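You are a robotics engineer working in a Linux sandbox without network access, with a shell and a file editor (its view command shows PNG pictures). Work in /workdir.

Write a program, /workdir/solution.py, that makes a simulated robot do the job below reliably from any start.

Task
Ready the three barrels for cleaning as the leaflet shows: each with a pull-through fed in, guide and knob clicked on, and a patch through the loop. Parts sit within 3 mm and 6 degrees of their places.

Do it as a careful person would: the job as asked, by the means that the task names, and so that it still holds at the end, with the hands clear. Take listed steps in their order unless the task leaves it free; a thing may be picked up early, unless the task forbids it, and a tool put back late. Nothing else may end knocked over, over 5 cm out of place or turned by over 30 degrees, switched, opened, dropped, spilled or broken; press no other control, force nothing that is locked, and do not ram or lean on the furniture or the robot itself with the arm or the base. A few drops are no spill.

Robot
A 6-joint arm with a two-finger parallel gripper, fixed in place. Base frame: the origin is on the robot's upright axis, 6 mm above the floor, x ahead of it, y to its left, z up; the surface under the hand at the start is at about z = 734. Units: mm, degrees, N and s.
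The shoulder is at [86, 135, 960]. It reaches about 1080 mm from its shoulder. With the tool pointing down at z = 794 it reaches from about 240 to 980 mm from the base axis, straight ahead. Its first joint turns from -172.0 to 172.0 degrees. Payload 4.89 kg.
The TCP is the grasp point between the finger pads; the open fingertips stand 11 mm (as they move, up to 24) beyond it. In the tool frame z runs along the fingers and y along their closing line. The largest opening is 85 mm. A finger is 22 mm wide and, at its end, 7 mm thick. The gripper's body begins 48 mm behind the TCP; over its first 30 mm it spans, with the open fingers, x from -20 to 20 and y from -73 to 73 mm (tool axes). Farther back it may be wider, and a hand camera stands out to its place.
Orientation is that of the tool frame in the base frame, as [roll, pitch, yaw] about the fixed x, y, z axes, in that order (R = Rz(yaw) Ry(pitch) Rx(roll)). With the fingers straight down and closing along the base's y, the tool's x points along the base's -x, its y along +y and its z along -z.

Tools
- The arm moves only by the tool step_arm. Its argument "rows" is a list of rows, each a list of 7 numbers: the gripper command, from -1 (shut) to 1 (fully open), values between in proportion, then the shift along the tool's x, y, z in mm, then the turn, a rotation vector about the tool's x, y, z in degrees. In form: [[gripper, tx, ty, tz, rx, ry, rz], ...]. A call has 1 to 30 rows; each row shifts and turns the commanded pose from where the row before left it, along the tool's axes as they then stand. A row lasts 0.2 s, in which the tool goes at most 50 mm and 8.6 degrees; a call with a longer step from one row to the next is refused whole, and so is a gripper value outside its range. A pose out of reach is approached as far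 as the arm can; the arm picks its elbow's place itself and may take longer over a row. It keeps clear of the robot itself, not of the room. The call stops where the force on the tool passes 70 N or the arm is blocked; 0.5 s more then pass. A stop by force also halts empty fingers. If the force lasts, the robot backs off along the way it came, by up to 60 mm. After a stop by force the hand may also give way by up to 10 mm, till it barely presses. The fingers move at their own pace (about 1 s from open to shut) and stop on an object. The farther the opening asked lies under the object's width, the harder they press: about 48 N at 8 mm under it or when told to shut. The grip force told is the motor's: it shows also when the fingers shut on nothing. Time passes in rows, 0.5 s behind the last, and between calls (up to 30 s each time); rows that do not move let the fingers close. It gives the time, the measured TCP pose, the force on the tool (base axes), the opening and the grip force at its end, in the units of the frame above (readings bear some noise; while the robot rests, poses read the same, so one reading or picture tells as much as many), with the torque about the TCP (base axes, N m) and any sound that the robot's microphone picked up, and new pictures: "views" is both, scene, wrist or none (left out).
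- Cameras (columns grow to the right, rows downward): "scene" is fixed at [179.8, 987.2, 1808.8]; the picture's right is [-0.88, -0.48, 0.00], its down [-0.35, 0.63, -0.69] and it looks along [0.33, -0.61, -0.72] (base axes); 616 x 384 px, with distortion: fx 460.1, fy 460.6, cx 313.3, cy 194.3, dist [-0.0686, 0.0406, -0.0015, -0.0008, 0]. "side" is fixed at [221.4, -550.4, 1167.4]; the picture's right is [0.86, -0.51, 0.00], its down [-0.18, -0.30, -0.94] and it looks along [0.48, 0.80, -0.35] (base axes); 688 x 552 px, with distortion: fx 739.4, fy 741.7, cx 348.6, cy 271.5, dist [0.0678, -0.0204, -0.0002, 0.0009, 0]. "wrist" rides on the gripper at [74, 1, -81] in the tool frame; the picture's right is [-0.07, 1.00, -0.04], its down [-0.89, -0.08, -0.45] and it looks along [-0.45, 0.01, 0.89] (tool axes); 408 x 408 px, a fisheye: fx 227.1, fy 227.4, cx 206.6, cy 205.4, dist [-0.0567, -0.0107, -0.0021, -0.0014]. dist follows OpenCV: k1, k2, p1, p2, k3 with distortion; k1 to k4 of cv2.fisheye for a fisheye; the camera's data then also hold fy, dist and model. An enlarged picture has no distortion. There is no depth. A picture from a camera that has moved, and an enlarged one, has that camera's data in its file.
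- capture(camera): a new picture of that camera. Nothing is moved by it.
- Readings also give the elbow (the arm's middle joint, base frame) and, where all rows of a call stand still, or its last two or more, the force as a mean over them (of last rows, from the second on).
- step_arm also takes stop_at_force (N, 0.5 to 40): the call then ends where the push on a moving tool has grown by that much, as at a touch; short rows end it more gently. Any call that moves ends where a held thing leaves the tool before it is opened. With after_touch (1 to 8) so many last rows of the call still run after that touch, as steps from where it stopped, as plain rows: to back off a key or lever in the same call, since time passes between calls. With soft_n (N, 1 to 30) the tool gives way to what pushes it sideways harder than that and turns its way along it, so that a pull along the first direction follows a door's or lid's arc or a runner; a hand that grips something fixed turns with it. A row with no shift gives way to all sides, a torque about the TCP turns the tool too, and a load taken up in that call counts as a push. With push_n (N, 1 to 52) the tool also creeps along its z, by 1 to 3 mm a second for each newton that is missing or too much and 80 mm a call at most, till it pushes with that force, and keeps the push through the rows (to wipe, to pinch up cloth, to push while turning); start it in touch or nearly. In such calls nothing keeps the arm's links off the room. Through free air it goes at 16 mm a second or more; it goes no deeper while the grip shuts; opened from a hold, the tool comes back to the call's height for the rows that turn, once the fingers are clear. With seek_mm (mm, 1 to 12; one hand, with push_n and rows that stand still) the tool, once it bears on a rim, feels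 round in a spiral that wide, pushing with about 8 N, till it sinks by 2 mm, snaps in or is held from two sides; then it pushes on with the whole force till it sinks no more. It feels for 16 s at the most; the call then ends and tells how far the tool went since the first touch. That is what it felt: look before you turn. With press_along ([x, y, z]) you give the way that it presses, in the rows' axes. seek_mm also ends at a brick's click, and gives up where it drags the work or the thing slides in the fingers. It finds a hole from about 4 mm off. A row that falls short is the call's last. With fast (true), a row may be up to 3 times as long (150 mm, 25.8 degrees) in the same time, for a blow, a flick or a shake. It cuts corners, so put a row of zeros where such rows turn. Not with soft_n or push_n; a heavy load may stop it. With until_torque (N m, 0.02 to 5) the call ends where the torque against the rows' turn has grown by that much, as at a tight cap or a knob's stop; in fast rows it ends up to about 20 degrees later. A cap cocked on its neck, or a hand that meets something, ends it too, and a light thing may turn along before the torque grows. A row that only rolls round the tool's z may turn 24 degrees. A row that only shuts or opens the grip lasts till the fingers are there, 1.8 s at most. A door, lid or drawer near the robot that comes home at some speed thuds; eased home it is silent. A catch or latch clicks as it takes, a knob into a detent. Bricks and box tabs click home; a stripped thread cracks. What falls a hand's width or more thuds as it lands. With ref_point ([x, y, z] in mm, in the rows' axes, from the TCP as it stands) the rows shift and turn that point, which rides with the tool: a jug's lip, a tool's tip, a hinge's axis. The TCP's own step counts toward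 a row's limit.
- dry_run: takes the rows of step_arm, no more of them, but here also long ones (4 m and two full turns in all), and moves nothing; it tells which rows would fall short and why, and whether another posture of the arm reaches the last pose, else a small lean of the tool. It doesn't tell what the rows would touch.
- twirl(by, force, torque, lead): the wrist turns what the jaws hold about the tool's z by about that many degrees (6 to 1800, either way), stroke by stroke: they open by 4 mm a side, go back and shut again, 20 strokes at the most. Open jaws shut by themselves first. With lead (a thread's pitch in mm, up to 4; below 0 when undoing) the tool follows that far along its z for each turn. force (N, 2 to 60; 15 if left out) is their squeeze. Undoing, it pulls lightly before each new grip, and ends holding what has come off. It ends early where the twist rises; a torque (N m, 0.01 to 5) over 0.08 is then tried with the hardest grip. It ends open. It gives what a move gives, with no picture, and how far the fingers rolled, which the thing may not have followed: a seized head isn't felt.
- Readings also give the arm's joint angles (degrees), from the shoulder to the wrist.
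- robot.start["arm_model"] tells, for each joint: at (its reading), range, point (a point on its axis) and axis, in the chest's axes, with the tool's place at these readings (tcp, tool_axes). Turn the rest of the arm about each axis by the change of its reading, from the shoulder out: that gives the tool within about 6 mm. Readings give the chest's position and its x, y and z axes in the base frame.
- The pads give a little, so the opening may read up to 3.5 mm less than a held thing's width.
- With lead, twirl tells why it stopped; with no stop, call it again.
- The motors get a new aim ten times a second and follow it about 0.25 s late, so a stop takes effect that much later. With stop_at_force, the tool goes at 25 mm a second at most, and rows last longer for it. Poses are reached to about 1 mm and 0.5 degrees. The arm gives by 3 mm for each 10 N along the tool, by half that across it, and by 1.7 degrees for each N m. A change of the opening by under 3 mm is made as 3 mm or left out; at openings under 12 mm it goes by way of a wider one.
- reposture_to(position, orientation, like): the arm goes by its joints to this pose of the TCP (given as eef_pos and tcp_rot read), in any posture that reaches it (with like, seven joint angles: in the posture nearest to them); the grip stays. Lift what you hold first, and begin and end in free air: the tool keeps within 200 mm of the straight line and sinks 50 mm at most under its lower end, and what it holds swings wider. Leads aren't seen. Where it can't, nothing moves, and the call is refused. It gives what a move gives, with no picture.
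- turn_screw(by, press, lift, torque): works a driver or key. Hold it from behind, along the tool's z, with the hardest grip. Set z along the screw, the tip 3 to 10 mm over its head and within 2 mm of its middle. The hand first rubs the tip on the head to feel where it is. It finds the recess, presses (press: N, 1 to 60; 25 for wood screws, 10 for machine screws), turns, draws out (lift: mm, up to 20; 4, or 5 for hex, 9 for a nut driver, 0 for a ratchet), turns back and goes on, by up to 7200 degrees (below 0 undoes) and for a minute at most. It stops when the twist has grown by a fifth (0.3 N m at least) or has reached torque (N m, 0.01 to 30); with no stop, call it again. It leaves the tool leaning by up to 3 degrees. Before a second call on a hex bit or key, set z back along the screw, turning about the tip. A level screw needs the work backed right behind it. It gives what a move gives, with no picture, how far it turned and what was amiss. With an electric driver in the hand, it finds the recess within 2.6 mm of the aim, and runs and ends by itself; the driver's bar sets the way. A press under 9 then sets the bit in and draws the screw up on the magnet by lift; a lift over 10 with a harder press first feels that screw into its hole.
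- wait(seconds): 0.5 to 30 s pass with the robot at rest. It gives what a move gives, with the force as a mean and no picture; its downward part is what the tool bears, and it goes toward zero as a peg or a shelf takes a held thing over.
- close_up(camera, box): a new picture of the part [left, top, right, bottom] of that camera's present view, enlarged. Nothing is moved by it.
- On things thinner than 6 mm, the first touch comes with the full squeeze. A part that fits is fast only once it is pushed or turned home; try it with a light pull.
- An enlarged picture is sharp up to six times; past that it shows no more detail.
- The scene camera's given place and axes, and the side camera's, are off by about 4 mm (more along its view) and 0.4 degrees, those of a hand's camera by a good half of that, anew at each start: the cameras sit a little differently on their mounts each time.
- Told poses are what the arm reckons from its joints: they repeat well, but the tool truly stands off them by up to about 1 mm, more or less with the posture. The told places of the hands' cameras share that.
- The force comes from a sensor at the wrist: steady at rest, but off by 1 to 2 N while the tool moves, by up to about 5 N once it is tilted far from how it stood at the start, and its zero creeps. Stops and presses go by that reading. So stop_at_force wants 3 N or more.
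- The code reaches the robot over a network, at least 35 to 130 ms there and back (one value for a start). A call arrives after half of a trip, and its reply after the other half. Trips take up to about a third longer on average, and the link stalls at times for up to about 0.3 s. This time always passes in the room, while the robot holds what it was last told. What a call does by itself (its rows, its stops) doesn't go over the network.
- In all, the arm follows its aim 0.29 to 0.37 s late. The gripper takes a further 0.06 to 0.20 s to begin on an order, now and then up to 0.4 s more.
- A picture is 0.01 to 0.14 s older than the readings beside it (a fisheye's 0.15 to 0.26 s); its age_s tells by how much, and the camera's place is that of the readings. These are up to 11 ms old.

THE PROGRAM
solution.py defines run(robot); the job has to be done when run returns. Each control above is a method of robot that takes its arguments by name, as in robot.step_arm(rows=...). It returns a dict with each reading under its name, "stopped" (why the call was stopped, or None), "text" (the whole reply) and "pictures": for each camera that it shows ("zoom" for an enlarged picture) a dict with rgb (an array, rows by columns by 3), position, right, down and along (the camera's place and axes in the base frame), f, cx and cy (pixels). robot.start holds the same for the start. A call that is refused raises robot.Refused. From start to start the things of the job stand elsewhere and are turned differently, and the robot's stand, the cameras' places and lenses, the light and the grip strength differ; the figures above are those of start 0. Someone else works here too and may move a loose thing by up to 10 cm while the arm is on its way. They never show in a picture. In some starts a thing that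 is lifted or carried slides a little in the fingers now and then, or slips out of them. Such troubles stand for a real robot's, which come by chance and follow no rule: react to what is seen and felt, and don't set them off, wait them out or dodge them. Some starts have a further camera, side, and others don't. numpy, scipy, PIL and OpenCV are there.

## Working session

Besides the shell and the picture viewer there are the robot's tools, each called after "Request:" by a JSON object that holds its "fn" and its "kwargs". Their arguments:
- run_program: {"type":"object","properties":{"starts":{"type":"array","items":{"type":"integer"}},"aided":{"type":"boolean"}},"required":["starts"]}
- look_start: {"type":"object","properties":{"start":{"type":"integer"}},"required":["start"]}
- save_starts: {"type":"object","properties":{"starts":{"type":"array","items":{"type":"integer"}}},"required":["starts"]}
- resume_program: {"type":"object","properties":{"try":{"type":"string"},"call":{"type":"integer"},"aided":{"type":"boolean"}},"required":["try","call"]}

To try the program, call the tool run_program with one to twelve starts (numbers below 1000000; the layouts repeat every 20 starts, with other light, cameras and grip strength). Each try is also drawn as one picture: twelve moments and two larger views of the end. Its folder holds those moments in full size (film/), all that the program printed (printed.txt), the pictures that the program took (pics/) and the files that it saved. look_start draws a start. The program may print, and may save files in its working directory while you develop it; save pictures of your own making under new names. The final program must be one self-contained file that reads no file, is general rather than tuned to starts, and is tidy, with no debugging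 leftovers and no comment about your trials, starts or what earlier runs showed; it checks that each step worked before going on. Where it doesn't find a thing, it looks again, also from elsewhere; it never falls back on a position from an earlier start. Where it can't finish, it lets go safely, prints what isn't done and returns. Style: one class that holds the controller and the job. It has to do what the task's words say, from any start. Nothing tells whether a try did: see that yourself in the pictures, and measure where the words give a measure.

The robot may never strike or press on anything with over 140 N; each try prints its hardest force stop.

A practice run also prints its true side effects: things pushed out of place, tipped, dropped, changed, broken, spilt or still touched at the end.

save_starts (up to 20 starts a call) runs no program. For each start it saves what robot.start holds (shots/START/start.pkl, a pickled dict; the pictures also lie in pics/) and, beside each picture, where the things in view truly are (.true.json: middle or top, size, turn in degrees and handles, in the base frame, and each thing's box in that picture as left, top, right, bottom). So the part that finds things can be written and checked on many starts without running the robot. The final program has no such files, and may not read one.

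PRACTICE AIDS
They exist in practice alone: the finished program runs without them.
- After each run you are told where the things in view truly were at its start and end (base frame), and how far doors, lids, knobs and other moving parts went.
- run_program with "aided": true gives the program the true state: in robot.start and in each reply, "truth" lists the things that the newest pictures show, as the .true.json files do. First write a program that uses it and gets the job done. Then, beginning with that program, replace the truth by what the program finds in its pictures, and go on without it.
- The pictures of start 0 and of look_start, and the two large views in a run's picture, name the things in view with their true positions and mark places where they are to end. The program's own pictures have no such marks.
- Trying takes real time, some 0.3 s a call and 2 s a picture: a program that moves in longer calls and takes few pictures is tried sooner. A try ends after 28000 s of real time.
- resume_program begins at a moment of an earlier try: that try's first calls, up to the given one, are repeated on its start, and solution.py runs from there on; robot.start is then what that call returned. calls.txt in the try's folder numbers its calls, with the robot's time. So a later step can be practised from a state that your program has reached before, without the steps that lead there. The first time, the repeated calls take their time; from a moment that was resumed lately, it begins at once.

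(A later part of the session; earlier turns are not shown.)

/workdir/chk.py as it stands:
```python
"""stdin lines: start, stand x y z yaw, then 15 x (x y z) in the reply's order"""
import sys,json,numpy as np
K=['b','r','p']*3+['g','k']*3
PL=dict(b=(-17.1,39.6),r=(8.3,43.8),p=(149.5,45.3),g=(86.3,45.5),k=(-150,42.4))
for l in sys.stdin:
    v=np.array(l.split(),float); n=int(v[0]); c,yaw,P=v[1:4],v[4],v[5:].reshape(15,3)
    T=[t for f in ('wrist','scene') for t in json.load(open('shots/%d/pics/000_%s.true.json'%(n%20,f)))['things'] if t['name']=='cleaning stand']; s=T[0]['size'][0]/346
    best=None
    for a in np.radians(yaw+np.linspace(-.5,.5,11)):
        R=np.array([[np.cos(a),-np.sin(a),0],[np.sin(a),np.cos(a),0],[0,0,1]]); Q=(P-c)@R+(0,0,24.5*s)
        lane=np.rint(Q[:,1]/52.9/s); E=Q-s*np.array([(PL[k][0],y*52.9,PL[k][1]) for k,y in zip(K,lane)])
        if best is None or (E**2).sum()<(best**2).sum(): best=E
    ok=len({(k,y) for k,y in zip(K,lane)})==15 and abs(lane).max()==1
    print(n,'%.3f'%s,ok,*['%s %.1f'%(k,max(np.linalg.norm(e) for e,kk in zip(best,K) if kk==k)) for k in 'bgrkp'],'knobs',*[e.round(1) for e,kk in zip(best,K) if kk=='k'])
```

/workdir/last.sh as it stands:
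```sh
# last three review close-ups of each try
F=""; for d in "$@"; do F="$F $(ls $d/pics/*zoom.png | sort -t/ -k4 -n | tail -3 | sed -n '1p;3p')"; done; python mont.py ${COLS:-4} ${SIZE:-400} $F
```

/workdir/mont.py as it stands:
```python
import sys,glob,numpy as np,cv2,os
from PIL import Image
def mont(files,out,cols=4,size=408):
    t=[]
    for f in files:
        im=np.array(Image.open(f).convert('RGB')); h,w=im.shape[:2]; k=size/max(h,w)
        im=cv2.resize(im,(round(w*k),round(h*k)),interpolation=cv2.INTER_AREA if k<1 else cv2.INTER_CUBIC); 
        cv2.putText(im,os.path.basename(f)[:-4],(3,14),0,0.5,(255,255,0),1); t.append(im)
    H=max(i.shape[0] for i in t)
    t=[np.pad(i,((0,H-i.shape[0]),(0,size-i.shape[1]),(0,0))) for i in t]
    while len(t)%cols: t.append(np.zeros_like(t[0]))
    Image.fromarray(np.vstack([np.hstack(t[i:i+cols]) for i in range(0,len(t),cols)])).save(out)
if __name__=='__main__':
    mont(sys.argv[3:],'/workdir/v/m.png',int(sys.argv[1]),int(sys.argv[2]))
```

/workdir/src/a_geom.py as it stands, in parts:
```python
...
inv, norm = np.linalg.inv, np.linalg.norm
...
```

Request:
{"fn": "run_program", "kwargs": {"starts": [128,129,130,131,132,133,134,135,136,137,138,139]}}

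```text
start 128: the program ran to its end; ended at 1142 s after 726 calls; force stops 0; side effects: none; picture: runs/059_start128/film.png
truly, at the start (base frame, mm): cleaning stand middle [837.0, 245.0, 769.0], turned -86.0 degrees; pistol barrel middle [794.0, 541.0, 767.0], turned -93.0 degrees; pull-through middle [645.0, 253.0, 768.0], turned -174.0 degrees; rolled patch middle [792.0, -31.0, 778.0], turned 31.0 degrees; pistol barrel middle [844.0, 538.0, 767.0], turned -93.0 degrees; pull-through middle [675.0, 256.0, 768.0], turned 6.0 degrees; rolled patch middle [739.0, -58.0, 778.0], turned 137.0 degrees; pistol barrel middle [894.0, 536.0, 767.0], turned -93.0 degrees; pull-through middle [704.0, 259.0, 768.0], turned 6.0 degrees; rolled patch middle [746.0, -87.0, 778.0], turned 83.0 degrees; bore guide middle [859.0, 4.0, 763.0], turned -96.0 degrees; pull knob middle [641.0, 576.0, 764.0], turned -167.0 degrees; bore guide middle [916.0, 24.0, 763.0], turned -95.0 degrees; pull knob middle [652.0, 519.0, 764.0], turned -162.0 degrees; bore guide middle [968.0, -7.0, 763.0], turned 24.0 degrees; pull knob middle [669.0, 451.0, 764.0], turned -167.0 degrees
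truly, at the end (base frame, mm): cleaning stand middle [837.0, 245.0, 769.0], turned -86.0 degrees; pistol barrel middle [886.0, 265.0, 784.0], turned -86.0 degrees; pull-through middle [887.0, 242.0, 787.0], turned 5.0 degrees; rolled patch middle [896.0, 109.0, 789.0], turned 26.0 degrees; pistol barrel middle [835.0, 262.0, 784.0], turned -86.0 degrees; pull-through middle [837.0, 238.0, 787.0], turned 5.0 degrees; rolled patch middle [848.0, 105.0, 789.0], turned 136.0 degrees; pistol barrel middle [785.0, 257.0, 784.0], turned -86.0 degrees; pull-through middle [787.0, 232.0, 787.0], turned 4.0 degrees; rolled patch middle [797.0, 102.0, 789.0], turned 80.0 degrees; bore guide middle [893.0, 169.0, 789.0], turned -156.0 degrees; pull knob middle [777.0, 380.0, 787.0], turned 150.0 degrees; bore guide middle [842.0, 165.0, 789.0], turned -34.0 degrees; pull knob middle [826.0, 386.0, 787.0], turned 177.0 degrees; bore guide middle [792.0, 160.0, 789.0], turned 1.0 degrees; pull knob middle [877.0, 390.0, 787.0], turned 4.0 degrees

start 129: the program ran to its end; ended at 1127 s after 718 calls; force stops 0; side effects: none; picture: runs/059_start129/film.png
truly, at the start (base frame, mm): cleaning stand middle [847.0, 223.0, 769.0], turned -84.0 degrees; pistol barrel middle [771.0, 581.0, 768.0], turned -80.0 degrees; pull-through middle [670.0, 235.0, 768.0], turned -180.0 degrees; rolled patch middle [736.0, 40.0, 778.0], turned 114.0 degrees; pistol barrel middle [820.0, 590.0, 768.0], turned -80.0 degrees; pull-through middle [699.0, 235.0, 768.0], turned 0.0 degrees; rolled patch middle [726.0, 16.0, 778.0], turned -121.0 degrees; pistol barrel middle [869.0, 598.0, 768.0], turned -80.0 degrees; pull-through middle [728.0, 235.0, 768.0],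 turned 0.0 degrees; rolled patch middle [709.0, -18.0, 778.0], turned 80.0 degrees; bore guide middle [816.0, -22.0, 763.0], turned -86.0 degrees; pull knob middle [687.0, 564.0, 765.0], turned -2.0 degrees; bore guide middle [871.0, -7.0, 763.0], turned -82.0 degrees; pull knob middle [684.0, 503.0, 765.0], turned -2.0 degrees; bore guide middle [926.0, 1.0, 763.0], turned -82.0 degrees; pull knob middle [682.0, 443.0, 765.0], turned -2.0 degrees
truly, at the end (base frame, mm): cleaning stand middle [847.0, 223.0, 769.0], turned -84.0 degrees; pistol barrel middle [895.0, 245.0, 784.0], turned -84.0 degrees; pull-through middle [897.0, 220.0, 787.0], turned -175.0 degrees; rolled patch middle [812.0, 79.0, 789.0], turned 113.0 degrees; pistol barrel middle [845.0, 240.0, 784.0], turned -84.0 degrees; pull-through middle [848.0, 217.0, 787.0], turned 6.0 degrees; rolled patch middle [862.0, 86.0, 789.0], turned -123.0 degrees; pistol barrel middle [797.0, 235.0, 784.0], turned -84.0 degrees; pull-through middle [799.0, 211.0, 787.0], turned 6.0 degrees; rolled patch middle [911.0, 90.0, 789.0], turned 81.0 degrees; bore guide middle [904.0, 150.0, 789.0], turned -11.0 degrees; pull knob middle [785.0, 357.0, 787.0], turned 22.0 degrees; bore guide middle [855.0, 144.0, 789.0], turned -81.0 degrees; pull knob middle [833.0, 363.0, 787.0], turned 110.0 degrees; bore guide middle [806.0, 139.0, 789.0], turned -79.0 degrees; pull knob middle [883.0, 367.0, 787.0], turned 70.0 degrees

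start 130: the program ran to its end; ended at 1120 s after 757 calls; force stops 0; side effects: none; picture: runs/059_start130/film.png
truly, at the start (base frame, mm): cleaning stand middle [834.0, 283.0, 766.0], turned -78.0 degrees; pistol barrel middle [732.0, 544.0, 765.0], turned -71.0 degrees; pull-through middle [661.0, 242.0, 765.0], turned -163.0 degrees; rolled patch middle [701.0, -14.0, 775.0], turned 15.0 degrees; pistol barrel middle [778.0, 560.0, 765.0], turned -71.0 degrees; pull-through middle [689.0, 250.0, 765.0], turned 17.0 degrees; rolled patch middle [721.0, -51.0, 775.0], turned 141.0 degrees; pistol barrel middle [823.0, 576.0, 765.0], turned -71.0 degrees; pull-through middle [716.0, 258.0, 765.0], turned 17.0 degrees; rolled patch middle [722.0, -84.0, 775.0], turned 119.0 degrees; bore guide middle [874.0, 22.0, 762.0], turned -97.0 degrees; pull knob middle [650.0, 651.0, 762.0], turned -19.0 degrees; bore guide middle [927.0, 16.0, 762.0], turned -97.0 degrees; pull knob middle [631.0, 594.0, 762.0], turned -19.0 degrees; bore guide middle [980.0, 10.0, 762.0], turned -97.0 degrees; pull knob middle [612.0, 537.0, 762.0], turned -19.0 degrees
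truly, at the end (base frame, mm): cleaning stand middle [834.0, 283.0, 766.0], turned -78.0 degrees; pistol barrel middle [877.0, 309.0, 781.0], turned -78.0 degrees; pull-through middle [882.0, 287.0, 784.0], turned -168.0 degrees; rolled patch middle [910.0, 162.0, 786.0], turned 15.0 degrees; pistol barrel middle [830.0, 299.0, 781.0], turned -78.0 degrees; pull-through middle [835.0, 276.0, 784.0], turned 13.0 degrees; rolled patch middle [864.0, 150.0, 786.0], turned 142.0 degrees; pistol barrel middle [783.0, 289.0, 781.0], turned -77.0 degrees; pull-through middle [788.0, 266.0, 784.0], turned 13.0 degrees; rolled patch middle [815.0, 141.0, 786.0], turned 117.0 degrees; bore guide middle [897.0, 217.0, 786.0], turned -137.0 degrees; pull knob middle [757.0, 406.0, 784.0], turned 63.0 degrees; bore guide middle [850.0, 207.0, 786.0], turned -119.0 degrees; pull knob middle [805.0, 417.0, 784.0], turned 178.0 degrees; bore guide middle [804.0, 197.0, 786.0], turned 10.0 degrees; pull knob middle [852.0, 428.0, 784.0], turned 51.0 degrees
Mishap: the pull-through does not go into the bore.

start 131: the program ran to its end; ended at 1233 s after 828 calls; force stops 0; side effects: none; picture: runs/059_start131/film.png
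truly, at the start (base frame, mm): cleaning stand middle [806.0, 86.0, 759.0], turned -87.0 degrees; pistol barrel middle [780.0, 438.0, 758.0], turned -95.0 degrees; pull-through middle [612.0, 111.0, 759.0], turned -5.0 degrees; rolled patch middle [642.0, -135.0, 769.0], turned 179.0 degrees; pistol barrel middle [831.0, 446.0, 758.0], turned -94.0 degrees; pull-through middle [639.0, 108.0, 759.0], turned 175.0 degrees; rolled patch middle [686.0, -185.0, 769.0], turned -37.0 degrees; pistol barrel middle [879.0, 443.0, 758.0], turned -94.0 degrees; pull-through middle [667.0, 106.0, 759.0], turned -5.0 degrees; rolled patch middle [704.0, -215.0, 769.0], turned -151.0 degrees; bore guide middle [753.0, -171.0, 755.0], turned -120.0 degrees; pull knob middle [655.0, 503.0, 755.0], turned 175.0 degrees; bore guide middle [803.0, -162.0, 755.0], turned -80.0 degrees; pull knob middle [651.0, 453.0, 755.0], turned 173.0 degrees; bore guide middle [852.0, -153.0, 755.0], turned -170.0 degrees; pull knob middle [642.0, 388.0, 755.0], turned 173.0 degrees
truly, at the end (base frame, mm): cleaning stand middle [806.0, 86.0, 759.0], turned -87.0 degrees; pistol barrel middle [853.0, 105.0, 774.0], turned -87.0 degrees; pull-through middle [855.0, 81.0, 778.0], turned 3.0 degrees; rolled patch middle [861.0, -48.0, 779.0], turned -179.0 degrees; pistol barrel middle [805.0, 102.0, 774.0], turned -87.0 degrees; pull-through middle [806.0, 78.0, 778.0], turned -177.0 degrees; rolled patch middle [814.0, -50.0, 779.0], turned -36.0 degrees; pistol barrel middle [756.0, 99.0, 774.0], turned -87.0 degrees; pull-through middle [758.0, 75.0, 778.0], turned 4.0 degrees; rolled patch middle [766.0, -52.0, 779.0], turned -146.0 degrees; bore guide middle [858.0, 11.0, 779.0], turned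 -134.0 degrees; pull knob middle [749.0, 218.0, 777.0], turned 100.0 degrees; bore guide middle [810.0, 8.0, 779.0], turned 0.0 degrees; pull knob middle [797.0, 222.0, 777.0], turned 155.0 degrees; bore guide middle [762.0, 5.0, 779.0], turned 0.0 degrees; pull knob middle [848.0, 225.0, 777.0], turned 152.0 degrees
Mishap: the pull-through does not go into the bore.
Mishap: the pull-through does not go into the bore.

start 132: the program ran to its end; ended at 1102 s after 716 calls; force stops 0; side effects: none; picture: runs/059_start132/film.png
truly, at the start (base frame, mm): cleaning stand middle [690.0, 241.0, 770.0], turned -91.0 degrees; pistol barrel middle [618.0, 516.0, 769.0], turned -85.0 degrees; pull-through middle [513.0, 247.0, 769.0], turned -171.0 degrees; rolled patch middle [559.0, -25.0, 780.0], turned 80.0 degrees; pistol barrel middle [667.0, 520.0, 769.0], turned -85.0 degrees; pull-through middle [542.0, 251.0, 769.0], turned 9.0 degrees; rolled patch middle [571.0, -61.0, 780.0], turned -138.0 degrees; pistol barrel middle [716.0, 524.0, 769.0], turned -85.0 degrees; pull-through middle [570.0, 255.0, 769.0], turned 9.0 degrees; rolled patch middle [568.0, -104.0, 780.0], turned -105.0 degrees; bore guide middle [635.0, 34.0, 766.0], turned 73.0 degrees; pull knob middle [481.0, 605.0, 765.0], turned 20.0 degrees; bore guide middle [687.0, 28.0, 766.0], turned 74.0 degrees; pull knob middle [502.0, 547.0, 765.0], turned 20.0 degrees; bore guide middle [739.0, 23.0, 766.0], turned 73.0 degrees; pull knob middle [523.0, 488.0, 765.0], turned 20.0 degrees
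truly, at the end (base frame, mm): cleaning stand middle [690.0, 241.0, 770.0], turned -91.0 degrees; pistol barrel middle [740.0, 257.0, 785.0], turned -91.0 degrees; pull-through middle [740.0, 233.0, 789.0], turned 179.0 degrees; rolled patch middle [737.0, 102.0, 790.0], turned 82.0 degrees; pistol barrel middle [691.0, 257.0, 785.0], turned -91.0 degrees; pull-through middle [691.0, 233.0, 789.0], turned 0.0 degrees; rolled patch middle [689.0, 103.0, 790.0], turned -135.0 degrees; pistol barrel middle [641.0, 258.0, 785.0], turned -91.0 degrees; pull-through middle [640.0, 234.0, 789.0], turned 0.0 degrees; rolled patch middle [639.0, 103.0, 790.0], turned -104.0 degrees; bore guide middle [739.0, 161.0, 790.0], turned -146.0 degrees; pull knob middle [643.0, 380.0, 788.0], turned 128.0 degrees; bore guide middle [690.0, 161.0, 790.0], turned -101.0 degrees; pull knob middle [692.0, 379.0, 788.0], turned 39.0 degrees; bore guide middle [639.0, 162.0, 790.0], turned -156.0 degrees; pull knob middle [741.0, 380.0, 788.0], turned 152.0 degrees

start 133: the program ran to its end; ended at 1003 s after 706 calls; force stops 0; side effects: none; picture: runs/059_start133/film.png
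truly, at the start (base frame, mm): cleaning stand middle [766.0, 329.0, 755.0], turned -80.0 degrees; pistol barrel middle [717.0, 631.0, 754.0], turned -83.0 degrees; pull-through middle [573.0, 312.0, 754.0], turned 0.0 degrees; rolled patch middle [683.0, 30.0, 765.0], turned -69.0 degrees; pistol barrel middle [770.0, 637.0, 754.0], turned -83.0 degrees; pull-through middle [604.0, 312.0, 754.0], turned 0.0 degrees; rolled patch middle [669.0, -32.0, 765.0], turned -46.0 degrees; pistol barrel middle [823.0, 644.0, 754.0], turned -83.0 degrees; pull-through middle [633.0, 311.0, 754.0], turned 180.0 degrees; rolled patch middle [628.0, -71.0, 765.0], turned -16.0 degrees; bore guide middle [778.0, 81.0, 750.0], turned -96.0 degrees; pull knob middle [579.0, 653.0, 749.0], turned -175.0 degrees; bore guide middle [831.0, 75.0, 750.0], turned -96.0 degrees; pull knob middle [584.0, 593.0, 749.0], turned -175.0 degrees; bore guide middle [884.0, 69.0, 750.0], turned -96.0 degrees; pull knob middle [590.0, 532.0, 749.0], turned -175.0 degrees
truly, at the end (base frame, mm): cleaning stand middle [766.0, 329.0, 755.0], turned -80.0 degrees; pistol barrel middle [816.0, 355.0, 771.0], turned -80.0 degrees; pull-through middle [820.0, 330.0, 775.0], turned 11.0 degrees; rolled patch middle [741.0, 172.0, 777.0], turned -69.0 degrees; pistol barrel middle [763.0, 345.0, 771.0], turned -80.0 degrees; pull-through middle [767.0, 321.0, 775.0], turned 11.0 degrees; rolled patch middle [793.0, 181.0, 777.0], turned -45.0 degrees; pistol barrel middle [711.0, 336.0, 771.0], turned -80.0 degrees; pull-through middle [716.0, 310.0, 775.0], turned -170.0 degrees; rolled patch middle [845.0, 190.0, 777.0], turned -13.0 degrees; bore guide middle [834.0, 253.0, 777.0], turned -36.0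 degrees; pull knob middle [688.0, 466.0, 774.0], turned 162.0 degrees; bore guide middle [781.0, 244.0, 777.0], turned -19.0 degrees; pull knob middle [740.0, 477.0, 774.0], turned 47.0 degrees; bore guide middle [730.0, 234.0, 777.0], turned -35.0 degrees; pull knob middle [793.0, 486.0, 774.0], turned 38.0 degrees

start 134: the program ran to its end; ended at 1105 s after 712 calls; force stops 0; side effects: none; picture: runs/059_start134/film.png
truly, at the start (base frame, mm): cleaning stand middle [674.0, 282.0, 766.0], turned -82.0 degrees; pistol barrel middle [586.0, 587.0, 765.0], turned -82.0 degrees; pull-through middle [500.0, 258.0, 766.0], turned 7.0 degrees; rolled patch middle [532.0, 4.0, 777.0], turned 78.0 degrees; pistol barrel middle [642.0, 595.0, 765.0], turned -82.0 degrees; pull-through middle [532.0, 262.0, 766.0], turned 7.0 degrees; rolled patch middle [524.0, -49.0, 777.0], turned -56.0 degrees; pistol barrel middle [697.0, 603.0, 765.0], turned -82.0 degrees; pull-through middle [564.0, 266.0, 766.0], turned 7.0 degrees; rolled patch middle [557.0, -99.0, 777.0], turned 24.0 degrees; bore guide middle [675.0, -35.0, 760.0], turned -47.0 degrees; pull knob middle [470.0, 650.0, 761.0], turned -179.0 degrees; bore guide middle [711.0, -1.0, 760.0], turned -47.0 degrees; pull knob middle [472.0, 594.0, 761.0], turned -179.0 degrees; bore guide middle [747.0, 33.0, 760.0], turned -47.0 degrees; pull knob middle [474.0, 539.0, 761.0], turned -179.0 degrees
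truly, at the end (base frame, mm): cleaning stand middle [674.0, 282.0, 766.0], turned -82.0 degrees; pistol barrel middle [726.0, 309.0, 783.0], turned -82.0 degrees; pull-through middle [730.0, 282.0, 787.0], turned 9.0 degrees; rolled patch middle [695.0, 126.0, 789.0], turned 83.0 degrees; pistol barrel middle [670.0, 301.0, 783.0], turned -82.0 degrees; pull-through middle [675.0, 274.0, 787.0], turned 9.0 degrees; rolled patch middle [751.0, 135.0, 789.0], turned -57.0 degrees; pistol barrel middle [615.0, 293.0, 783.0], turned -82.0 degrees; pull-through middle [618.0, 265.0, 787.0], turned 9.0 degrees; rolled patch middle [640.0, 119.0, 789.0], turned 20.0 degrees; bore guide middle [741.0, 201.0, 789.0], turned -42.0 degrees; pull knob middle [595.0, 431.0, 787.0], turned 142.0 degrees; bore guide middle [686.0, 193.0, 789.0], turned -170.0 degrees; pull knob middle [651.0, 439.0, 787.0], turned 80.0 degrees; bore guide middle [630.0, 185.0, 789.0], turned -127.0 degrees; pull knob middle [707.0, 448.0, 787.0], turned 90.0 degrees

start 135: the program ran to its end; ended at 1138 s after 790 calls; force stops 0; side effects: none; picture: runs/059_start135/film.png
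truly, at the start (base frame, mm): cleaning stand middle [733.0, 250.0, 755.0], turned -73.0 degrees; pistol barrel middle [680.0, 595.0, 754.0], turned -117.0 degrees; pull-through middle [518.0, 338.0, 755.0], turned -173.0 degrees; rolled patch middle [584.0, 10.0, 765.0], turned -127.0 degrees; pistol barrel middle [722.0, 573.0, 754.0], turned -117.0 degrees; pull-through middle [545.0, 342.0, 755.0], turned -173.0 degrees; rolled patch middle [618.0, -60.0, 765.0], turned 128.0 degrees; pistol barrel middle [765.0, 551.0, 754.0], turned -117.0 degrees; pull-through middle [573.0, 345.0, 755.0], turned -173.0 degrees; rolled patch middle [650.0, -56.0, 765.0], turned -160.0 degrees; bore guide middle [708.0, 1.0, 751.0], turned 78.0 degrees; pull knob middle [520.0, 646.0, 751.0], turned 16.0 degrees; bore guide middle [759.0, -10.0, 751.0], turned 78.0 degrees; pull knob middle [537.0, 589.0, 751.0], turned 16.0 degrees; bore guide middle [809.0, -21.0, 751.0], turned 78.0 degrees; pull knob middle [553.0, 533.0, 751.0], turned 16.0 degrees
truly, at the end (base frame, mm): cleaning stand middle [733.0, 251.0, 755.0], turned -73.0 degrees; pistol barrel middle [775.0, 279.0, 770.0], turned -73.0 degrees; pull-through middle [781.0, 257.0, 773.0], turned 18.0 degrees; rolled patch middle [819.0, 136.0, 775.0], turned -126.0 degrees; pistol barrel middle [728.0, 266.0, 770.0], turned -73.0 degrees; pull-through middle [735.0, 244.0, 773.0], turned -163.0 degrees; rolled patch middle [772.0, 121.0, 775.0], turned 128.0 degrees; pistol barrel middle [681.0, 252.0, 770.0], turned -73.0 degrees; pull-through middle [689.0, 228.0, 773.0], turned -163.0 degrees; rolled patch middle [726.0, 107.0, 775.0], turned -161.0 degrees; bore guide middle [802.0, 190.0, 775.0],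 turned -7.0 degrees; pull knob middle [647.0, 365.0, 773.0], turned 137.0 degrees; bore guide middle [755.0, 177.0, 775.0], turned -141.0 degrees; pull knob middle [739.0, 394.0, 773.0], turned 18.0 degrees; bore guide middle [709.0, 162.0, 775.0], turned -73.0 degrees; pull knob middle [692.0, 381.0, 773.0], turned -176.0 degrees

start 136: the program ran to its end; ended at 1181 s after 766 calls; force stops 0; side effects: none; picture: runs/059_start136/film.png
truly, at the start (base frame, mm): cleaning stand middle [750.0, 248.0, 763.0], turned -86.0 degrees; pistol barrel middle [718.0, 572.0, 762.0], turned -83.0 degrees; pull-through middle [569.0, 277.0, 763.0], turned -176.0 degrees; rolled patch middle [587.0, -8.0, 774.0], turned -180.0 degrees; pistol barrel middle [770.0, 589.0, 762.0], turned -84.0 degrees; pull-through middle [600.0, 279.0, 763.0], turned -176.0 degrees; rolled patch middle [582.0, -48.0, 774.0], turned -81.0 degrees; pistol barrel middle [825.0, 584.0, 762.0], turned -83.0 degrees; pull-through middle [632.0, 281.0, 763.0], turned 4.0 degrees; rolled patch middle [611.0, -131.0, 774.0], turned 82.0 degrees; bore guide middle [751.0, -19.0, 757.0], turned 108.0 degrees; pull knob middle [617.0, 540.0, 759.0], turned -87.0 degrees; bore guide middle [613.0, 590.0, 759.0], turned -176.0 degrees; pull knob middle [610.0, 640.0, 759.0], turned -87.0 degrees; bore guide middle [812.0, 1.0, 757.0], turned 108.0 degrees; pull knob middle [689.0, -38.0, 758.0], turned 107.0 degrees
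truly, at the end (base frame, mm): cleaning stand middle [750.0, 248.0, 763.0], turned -86.0 degrees; pistol barrel middle [802.0, 270.0, 780.0], turned -86.0 degrees; pull-through middle [803.0, 244.0, 783.0], turned -177.0 degrees; rolled patch middle [759.0, 98.0, 785.0], turned -178.0 degrees; pistol barrel middle [749.0, 266.0, 780.0], turned -86.0 degrees; pull-through middle [750.0, 240.0, 783.0], turned 4.0 degrees; rolled patch middle [813.0, 101.0, 785.0], turned -79.0 degrees; pistol barrel middle [695.0, 263.0, 780.0], turned -86.0 degrees; pull-through middle [697.0, 236.0, 783.0], turned 4.0 degrees; rolled patch middle [707.0, 94.0, 785.0], turned 79.0 degrees; bore guide middle [809.0, 166.0, 785.0], turned -9.0 degrees; pull knob middle [739.0, 400.0, 783.0], turned 4.0 degrees; bore guide middle [702.0, 159.0, 785.0], turned -32.0 degrees; pull knob middle [687.0, 396.0, 783.0], turned 165.0 degrees; bore guide middle [755.0, 162.0, 785.0], turned -4.0 degrees; pull knob middle [793.0, 404.0, 783.0], turned 58.0 degrees
Mishap: the pull-through does not go into the bore.

start 137: the program ran to its end; ended at 1129 s after 756 calls; force stops 0; side effects: none; picture: runs/059_start137/film.png
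truly, at the start (base frame, mm): cleaning stand middle [717.0, 205.0, 757.0], turned -80.0 degrees; pistol barrel middle [619.0, 511.0, 756.0], turned -83.0 degrees; pull-through middle [521.0, 183.0, 756.0], turned 178.0 degrees; rolled patch middle [544.0, -66.0, 767.0], turned 15.0 degrees; pistol barrel middle [673.0, 518.0, 756.0], turned -83.0 degrees; pull-through middle [553.0, 182.0, 756.0], turned 178.0 degrees; rolled patch middle [555.0, -108.0, 767.0], turned -54.0 degrees; pistol barrel middle [728.0, 524.0, 756.0], turned -83.0 degrees; pull-through middle [586.0, 181.0, 756.0], turned -2.0 degrees; rolled patch middle [544.0, -163.0, 767.0], turned 133.0 degrees; bore guide middle [684.0, -42.0, 751.0], turned -113.0 degrees; pull knob middle [493.0, 538.0, 751.0], turned -168.0 degrees; bore guide middle [731.0, -62.0, 751.0], turned -113.0 degrees; pull knob middle [508.0, 476.0, 751.0], turned 13.0 degrees; bore guide middle [778.0, -82.0, 751.0], turned -113.0 degrees; pull knob middle [521.0, 413.0, 751.0], turned -166.0 degrees
truly, at the end (base frame, mm): cleaning stand middle [717.0, 205.0, 757.0], turned -80.0 degrees; pistol barrel middle [767.0, 233.0, 774.0], turned -80.0 degrees; pull-through middle [773.0, 207.0, 777.0], turned -170.0 degrees; rolled patch middle [799.0, 63.0, 779.0], turned 16.0 degrees; pistol barrel middle [713.0, 223.0, 774.0], turned -80.0 degrees; pull-through middle [718.0, 197.0, 777.0], turned -170.0 degrees; rolled patch middle [745.0, 54.0, 779.0], turned -51.0 degrees; pistol barrel middle [660.0, 213.0, 774.0], turned -80.0 degrees; pull-through middle [665.0, 187.0, 777.0], turned 11.0 degrees; rolled patch middle [691.0, 44.0, 779.0], turned 132.0 degrees; bore guide middle [786.0, 128.0, 779.0], turned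 -23.0 degrees; pull knob middle [636.0, 348.0, 777.0], turned 164.0 degrees; bore guide middle [733.0, 118.0, 779.0], turned -168.0 degrees; pull knob middle [689.0, 358.0, 777.0], turned 35.0 degrees; bore guide middle [679.0, 108.0, 779.0], turned -131.0 degrees; pull knob middle [744.0, 368.0, 777.0], turned 27.0 degrees
Mishap: the pull-through does not go into the bore.

start 138: the program ran to its end; ended at 1198 s after 820 calls; force stops 0; side effects: none; picture: runs/059_start138/film.png
truly, at the start (base frame, mm): cleaning stand middle [784.0, 48.0, 764.0], turned -98.0 degrees; pistol barrel middle [750.0, 395.0, 763.0], turned -88.0 degrees; pull-through middle [604.0, 51.0, 764.0], turned -10.0 degrees; rolled patch middle [567.0, -161.0, 774.0], turned -125.0 degrees; pistol barrel middle [798.0, 397.0, 763.0], turned -88.0 degrees; pull-through middle [631.0, 47.0, 764.0], turned 170.0 degrees; rolled patch middle [586.0, -215.0, 774.0], turned -137.0 degrees; pistol barrel middle [846.0, 399.0, 763.0], turned -88.0 degrees; pull-through middle [658.0, 42.0, 764.0], turned 170.0 degrees; rolled patch middle [564.0, -236.0, 774.0], turned 104.0 degrees; bore guide middle [677.0, 429.0, 759.0], turned 168.0 degrees; pull knob middle [767.0, -228.0, 761.0], turned -96.0 degrees; bore guide middle [666.0, 376.0, 759.0], turned 168.0 degrees; pull knob middle [824.0, -229.0, 761.0], turned -96.0 degrees; bore guide middle [654.0, 323.0, 759.0], turned 168.0 degrees; pull knob middle [881.0, -230.0, 761.0], turned -96.0 degrees
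truly, at the end (base frame, mm): cleaning stand middle [784.0, 48.0, 764.0], turned -98.0 degrees; pistol barrel middle [835.0, 57.0, 779.0], turned -98.0 degrees; pull-through middle [832.0, 34.0, 782.0], turned -8.0 degrees; rolled patch middle [813.0, -93.0, 784.0], turned -121.0 degrees; pistol barrel middle [787.0, 63.0, 779.0], turned -99.0 degrees; pull-through middle [784.0, 40.0, 782.0], turned 171.0 degrees; rolled patch middle [718.0, -79.0, 784.0], turned -136.0 degrees; pistol barrel middle [739.0, 70.0, 779.0], turned -98.0 degrees; pull-through middle [736.0, 46.0, 782.0], turned 171.0 degrees; rolled patch middle [764.0, -86.0, 784.0], turned 103.0 degrees; bore guide middle [726.0, -23.0, 784.0], turned -88.0 degrees; pull knob middle [852.0, 176.0, 782.0], turned 85.0 degrees; bore guide middle [773.0, -30.0, 784.0], turned 172.0 degrees; pull knob middle [806.0, 182.0, 782.0], turned 112.0 degrees; bore guide middle [821.0, -36.0, 784.0], turned -116.0 degrees; pull knob middle [757.0, 188.0, 782.0], turned 71.0 degrees
Mishap: stopped in row 4: the held thing left the tool; the commanded pose is now the measured one.

start 139: the program ran to its end; ended at 1007 s after 707 calls; force stops 0; side effects: none; picture: runs/059_start139/film.png
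truly, at the start (base frame, mm): cleaning stand middle [824.0, 95.0, 769.0], turned -89.0 degrees; pistol barrel middle [759.0, 457.0, 768.0], turned -86.0 degrees; pull-through middle [604.0, 159.0, 769.0], turned 0.0 degrees; rolled patch middle [702.0, -144.0, 779.0], turned -149.0 degrees; pistol barrel middle [810.0, 461.0, 768.0], turned -86.0 degrees; pull-through middle [634.0, 159.0, 769.0], turned 0.0 degrees; rolled patch middle [668.0, -196.0, 779.0], turned 144.0 degrees; pistol barrel middle [861.0, 465.0, 768.0], turned -86.0 degrees; pull-through middle [663.0, 159.0, 769.0], turned 0.0 degrees; rolled patch middle [684.0, -216.0, 779.0], turned 81.0 degrees; bore guide middle [770.0, -170.0, 765.0], turned 103.0 degrees; pull knob middle [659.0, 516.0, 764.0], turned 8.0 degrees; bore guide middle [819.0, -159.0, 765.0], turned 103.0 degrees; pull knob middle [672.0, 459.0, 764.0], turned 8.0 degrees; bore guide middle [868.0, -147.0, 765.0], turned 103.0 degrees; pull knob middle [685.0, 402.0, 764.0], turned 8.0 degrees
truly, at the end (base frame, mm): cleaning stand middle [824.0, 95.0, 769.0], turned -89.0 degrees; pistol barrel middle [874.0, 111.0, 785.0], turned -89.0 degrees; pull-through middle [875.0, 87.0, 788.0], turned 1.0 degrees; rolled patch middle [826.0, -50.0, 790.0], turned -149.0 degrees; pistol barrel middle [823.0, 111.0, 785.0], turned -89.0 degrees; pull-through middle [824.0, 86.0, 788.0], turned 1.0 degrees; rolled patch middle [876.0, -48.0, 790.0], turned 143.0 degrees; pistol barrel middle [772.0, 110.0, 785.0], turned -89.0 degrees; pull-through middle [773.0, 85.0, 788.0], turned 1.0 degrees; rolled patch middle [774.0, -51.0, 790.0], turned 80.0 degrees; bore guide middle [875.0, 12.0, 790.0], turned -154.0 degrees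; pull knob middle [771.0, 238.0, 788.0], turned 80.0 degrees; bore guide middle [824.0, 11.0, 790.0], turned -140.0 degrees; pull knob middle [822.0, 239.0, 788.0], turned 65.0 degrees; bore guide middle [773.0, 11.0, 790.0], turned -45.0 degrees; pull knob middle [873.0, 239.0, 788.0], turned 120.0 degrees
```

```bash
cd /workdir && python chk.py <<'E'
128 837 245 769 -86 886 265 784 887 242 787 896 109 789 835 262 784 837 238 787 848 105 789 785 257 784 787 232 787 797 102 789 893 169 789 777 380 787 842 165 789 826 386 787 792 160 789 877 390 787
129 847 223 769 -84 895 245 784 897 220 787 812 79 789 845 240 784 848 217 787 862 86 789 797 235 784 799 211 787 911 90 789 904 150 789 785 357 787 855 144 789 833 363 787 806 139 789 883 367 787
130 834 283 766 -78 877 309 781 882 287 784 910 162 786 830 299 781 835 276 784 864 150 786 783 289 781 788 266 784 815 141 786 897 217 786 757 406 784 850 207 786 805 417 784 804 197 786 852 428 784
131 806 86 759 -87 853 105 774 855 81 778 861 -48 779 805 102 774 806 78 778 814 -50 779 756 99 774 758 75 778 766 -52 779 858 11 779 749 218 777 810 8 779 797 222 777 762 5 779 848 225 777
132 690 241 770 -91 740 257 785 740 233 789 737 102 790 691 257 785 691 233 789 689 103 790 641 258 785 640 234 789 639 103 790 739 161 790 643 380 788 690 161 790 692 379 788 639 162 790 741 380 788
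133 766 329 755 -80 816 355 771 820 330 775 741 172 777 763 345 771 767 321 775 793 181 777 711 336 771 716 310 775 845 190 777 834 253 777 688 466 774 781 244 777 740 477 774 730 234 777 793 486 774
134 674 282 766 -82 726 309 783 730 282 787 695 126 789 670 301 783 675 274 787 751 135 789 615 293 783 618 265 787 640 119 789 741 201 789 595 431 787 686 193 789 651 439 787 630 185 789 707 448 787
135 733 251 755 -73 775 279 770 781 257 773 819 136 775 728 266 770 735 244 773 772 121 775 681 252 770 689 228 773 726 107 775 802 190 775 647 365 773 755 177 775 739 394 773 709 162 775 692 381 773
136 750 248 763 -86 802 270 780 803 244 783 759 98 785 749 266 780 750 240 783 813 101 785 695 263 780 697 236 783 707 94 785 809 166 785 739 400 783 702 159 785 687 396 783 755 162 785 793 404 783
137 717 205 757 -80 767 233 774 773 207 777 799 63 779 713 223 774 718 197 777 745 54 779 660 213 774 665 187 777 691 44 779 786 128 779 636 348 777 733 118 779 689 358 777 679 108 779 744 368 777
138 784 48 764 -98 835 57 779 832 34 782 813 -93 784 787 63 779 784 40 782 718 -79 784 739 70 779 736 46 782 764 -86 784 726 -23 784 852 176 782 773 -30 784 806 182 782 821 -36 784 757 188 782
139 824 95 769 -89 874 111 785 875 87 788 826 -50 790 823 111 785 824 86 788 876 -48 790 772 110 785 773 85 788 774 -51 790 875 12 790 771 238 788 824 11 790 822 239 788 773 11 790 873 239 788
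E
COLS=6 SIZE=310 bash last.sh runs/059*
```

```text
128 0.945 True b 1.4 g 1.7 r 1.7 k 2.9 p 1.8 knobs [2.7 0.  1.1] [ 0.3 -0.6  1.1] [0.1 0.5 1.1]
129 0.934 True b 1.6 g 2.2 r 1.7 k 1.8 p 2.1 knobs [0.4 1.2 1.3] [-0.7  0.2  1.3] [0.4 1.  1.3]
130 0.916 True b 1.6 g 1.8 r 1.4 k 1.8 p 2.7 knobs [ 0.8 -0.3  1.6] [0.3 0.5 1.6] [-0.3  0.3  1.6]
131 0.913 True b 1.5 g 1.4 r 1.5 k 2.7 p 1.6 knobs [ 1.9 -1.   1.7] [ 0.7 -1.2  1.7] [0.6 1.6 1.7]
132 0.931 True b 1.3 g 1.3 r 1.5 k 2.1 p 1.5 knobs [1.2 0.5 1.3] [1.6 0.3 1.3] [-0.   0.1  1.3]
133 1.006 True b 1.2 g 1.3 r 1.7 k 2.5 p 1.4 knobs [2.2 0.7 1. ] [0.6 0.6 1. ] [1.1 1.2 1. ]
134 1.061 True b 2.0 g 2.4 r 1.8 k 2.3 p 2.5 knobs [ 0.5 -1.1  2. ] [ 0.4 -0.6  2. ] [-0.6 -0.1  2. ]
135 0.908 True b 2.0 g 1.6 r 1.8 k 2.7 p 1.5 knobs [ 1.9 -0.7  1.8] [ 1.2 -0.2  1.8] [-0.2 -1.   1.8]
136 1.014 True b 2.1 g 2.1 r 1.5 k 2.1 p 1.9 knobs [-0.2 -0.9  1.8] [0.3 0.6 1.8] [-0.6 -0.4  1.8]
137 1.038 True b 1.7 g 1.7 r 0.8 k 1.7 p 1.7 knobs [0.5 0.8 1.4] [ 0.1 -0.2  1.4] [0.1 0.8 1.4]
138 0.910 True b 1.8 g 1.3 r 1.7 k 3.1 p 1.8 knobs [0.1 0.6 1.7] [0.8 2.4 1.7] [1.9 1.2 1.7]
139 0.968 True b 2.0 g 1.3 r 1.5 k 2.5 p 1.7 knobs [ 1.7 -0.3  1.7] [ 1.2 -0.5  1.7] [ 1.8 -0.7  1.7]
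```

View /workdir/v/m.png

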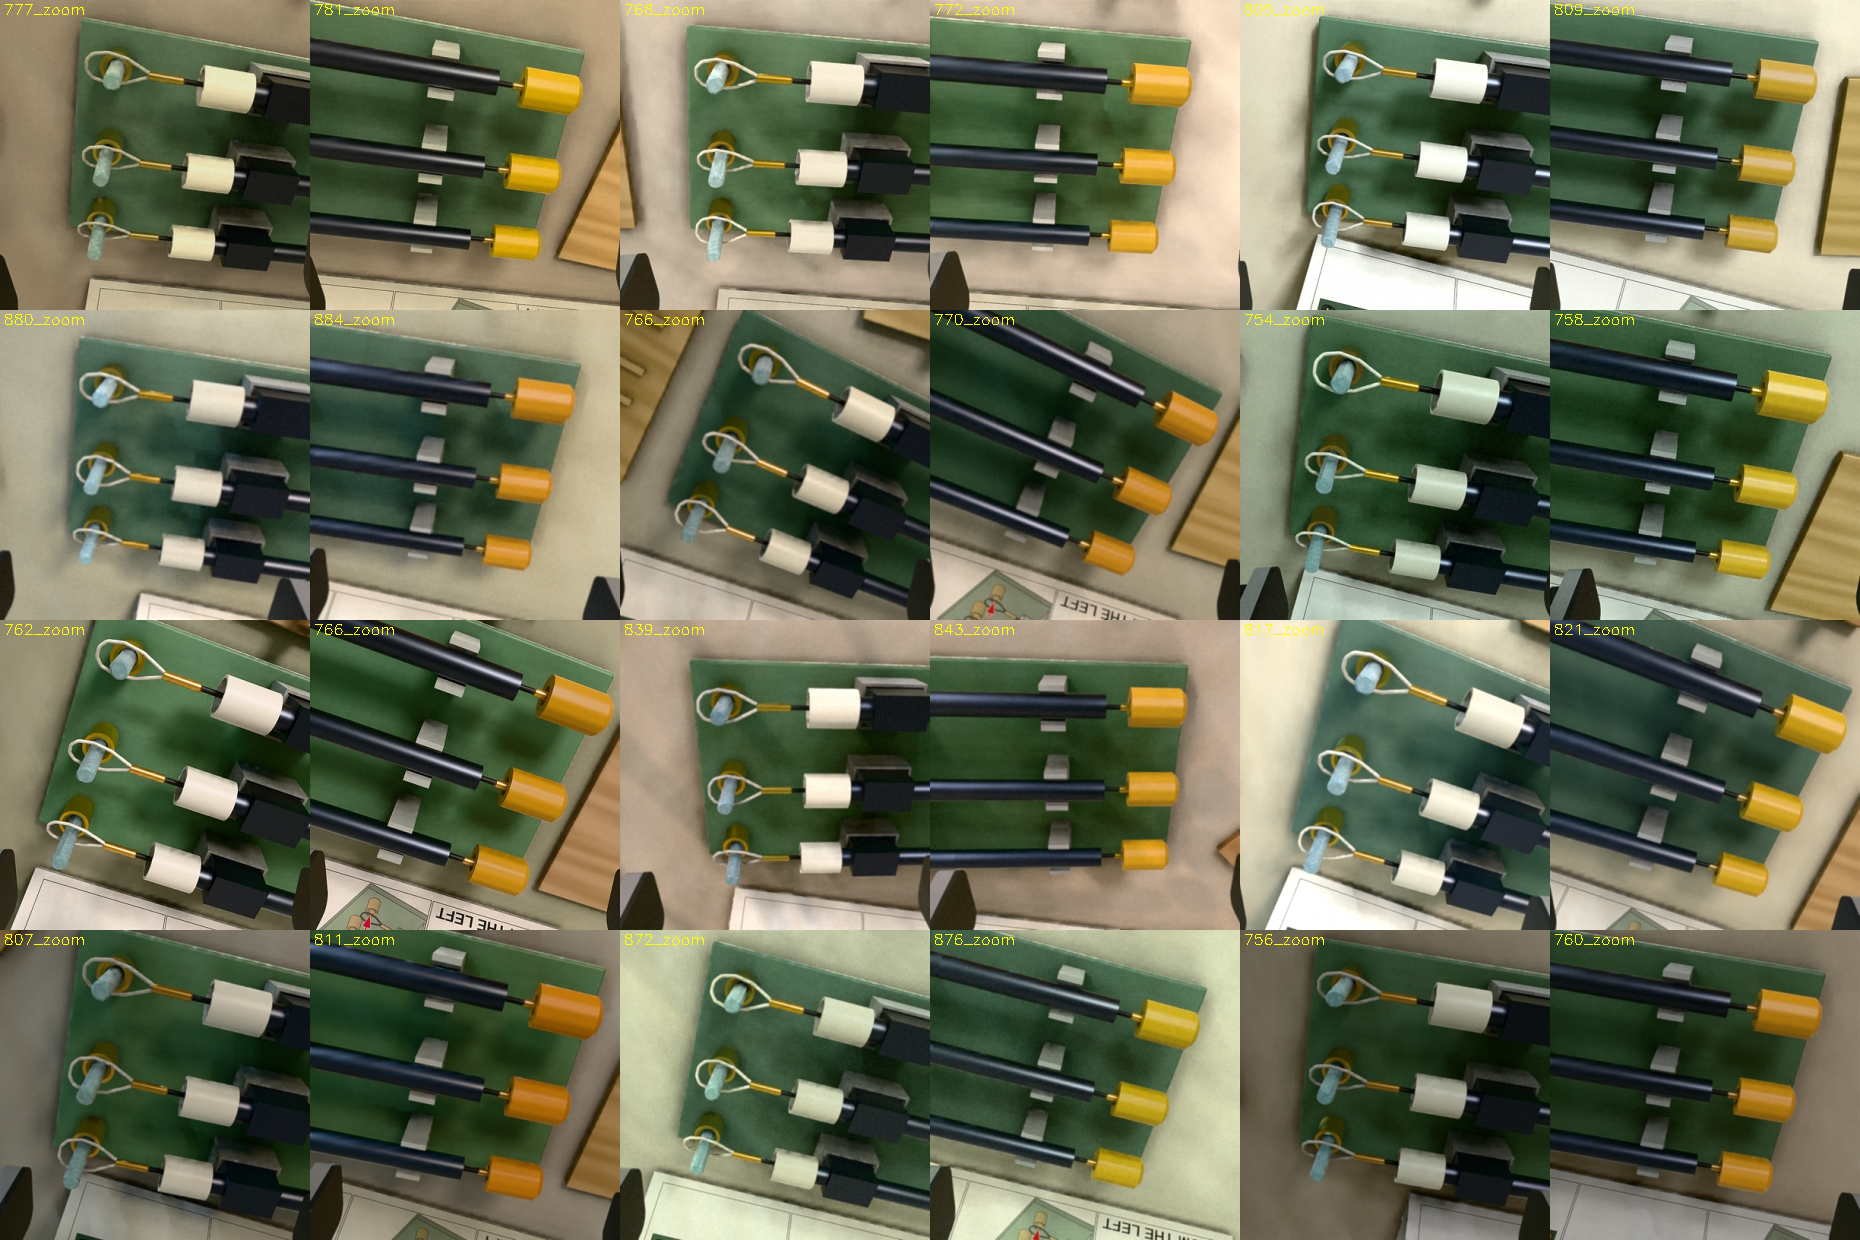

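```bash
cd /workdir && cat > ends.txt <<'E'
126 841 208 757 -92 897 225 774 896 198 778 889 52 779 841 226 774 840 199 778 835 54 779 786 228 774 785 201 778 781 57 779 782 121 780 903 361 777 837 120 780 847 362 777 892 118 780 791 364 777
127 792 200 767 -98 844 209 782 841 186 786 721 65 788 794 216 782 791 192 786 821 51 788 743 225 782 740 200 786 771 58 788 830 111 788 761 351 785 780 118 788 814 343 785 729 126 788 864 336 785
128 837 245 769 -86 886 265 784 887 242 787 896 109 789 835 262 784 837 238 787 848 105 789 785 257 784 787 232 787 797 102 789 893 169 789 777 380 787 842 165 789 826 386 787 792 160 789 877 390 787
129 847 223 769 -84 895 245 784 897 220 787 812 79 789 845 240 784 848 217 787 862 86 789 797 235 784 799 211 787 911 90 789 904 150 789 785 357 787 855 144 789 833 363 787 806 139 789 883 367 787
130 834 283 766 -78 877 309 781 882 287 784 910 162 786 830 299 781 835 276 784 864 150 786 783 289 781 788 266 784 815 141 786 897 217 786 757 406 784 850 207 786 805 417 784 804 197 786 852 428 784
131 806 86 759 -87 853 105 774 855 81 778 861 -48 779 805 102 774 806 78 778 814 -50 779 756 99 774 758 75 778 766 -52 779 858 11 779 749 218 777 810 8 779 797 222 777 762 5 779 848 225 777
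132 690 241 770 -91 740 257 785 740 233 789 737 102 790 691 257 785 691 233 789 689 103 790 641 258 785 640 234 789 639 103 790 739 161 790 643 380 788 690 161 790 692 379 788 639 162 790 741 380 788
133 766 329 755 -80 816 355 771 820 330 775 741 172 777 763 345 771 767 321 775 793 181 777 711 336 771 716 310 775 845 190 777 834 253 777 688 466 774 781 244 777 740 477 774 730 234 777 793 486 774
134 674 282 766 -82 726 309 783 730 282 787 695 126 789 670 301 783 675 274 787 751 135 789 615 293 783 618 265 787 640 119 789 741 201 789 595 431 787 686 193 789 651 439 787 630 185 789 707 448 787
135 733 251 755 -73 775 279 770 781 257 773 819 136 775 728 266 770 735 244 773 772 121 775 681 252 770 689 228 773 726 107 775 802 190 775 647 365 773 755 177 775 739 394 773 709 162 775 692 381 773
136 750 248 763 -86 802 270 780 803 244 783 759 98 785 749 266 780 750 240 783 813 101 785 695 263 780 697 236 783 707 94 785 809 166 785 739 400 783 702 159 785 687 396 783 755 162 785 793 404 783
137 717 205 757 -80 767 233 774 773 207 777 799 63 779 713 223 774 718 197 777 745 54 779 660 213 774 665 187 777 691 44 779 786 128 779 636 348 777 733 118 779 689 358 777 679 108 779 744 368 777
138 784 48 764 -98 835 57 779 832 34 782 813 -93 784 787 63 779 784 40 782 718 -79 784 739 70 779 736 46 782 764 -86 784 726 -23 784 852 176 782 773 -30 784 806 182 782 821 -36 784 757 188 782
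139 824 95 769 -89 874 111 785 875 87 788 826 -50 790 823 111 785 824 86 788 876 -48 790 772 110 785 773 85 788 774 -51 790 875 12 790 771 238 788 824 11 790 822 239 788 773 11 790 873 239 788
E
sed -i 's/^for l in sys.stdin:/ALL=[]\nfor l in sys.stdin:/; s/^    ok=/    ALL.append(best)\n    ok=/' chk.py; cat >> chk.py <<'E'
A=np.array(ALL)
for k in 'bgrkp':
    E=A[:,[kk==k for kk in K]].reshape(-1,3); print(k,'mean',E.mean(0).round(2),'sd',E.std(0).round(2),'max xy %.1f'%np.linalg.norm(E[:,:2],axis=1).max())
E
python chk.py < ends.txt | tail -5
```

```text
b mean [-0.36 -0.24  1.1 ] sd [0.71 0.65 0.32] max xy 1.8
g mean [-0.89 -0.29  0.68] sd [0.69 0.63 0.28] max xy 2.2
r mean [-0.06 -0.1   0.46] sd [0.82 0.65 0.42] max xy 1.7
k mean [0.7  0.12 1.46] sd [0.81 0.85 0.35] max xy 2.7
p mean [-0.89 -0.02  0.8 ] sd [0.76 0.69 0.26] max xy 2.5
```

View /workdir/runs/059_start138/film.png

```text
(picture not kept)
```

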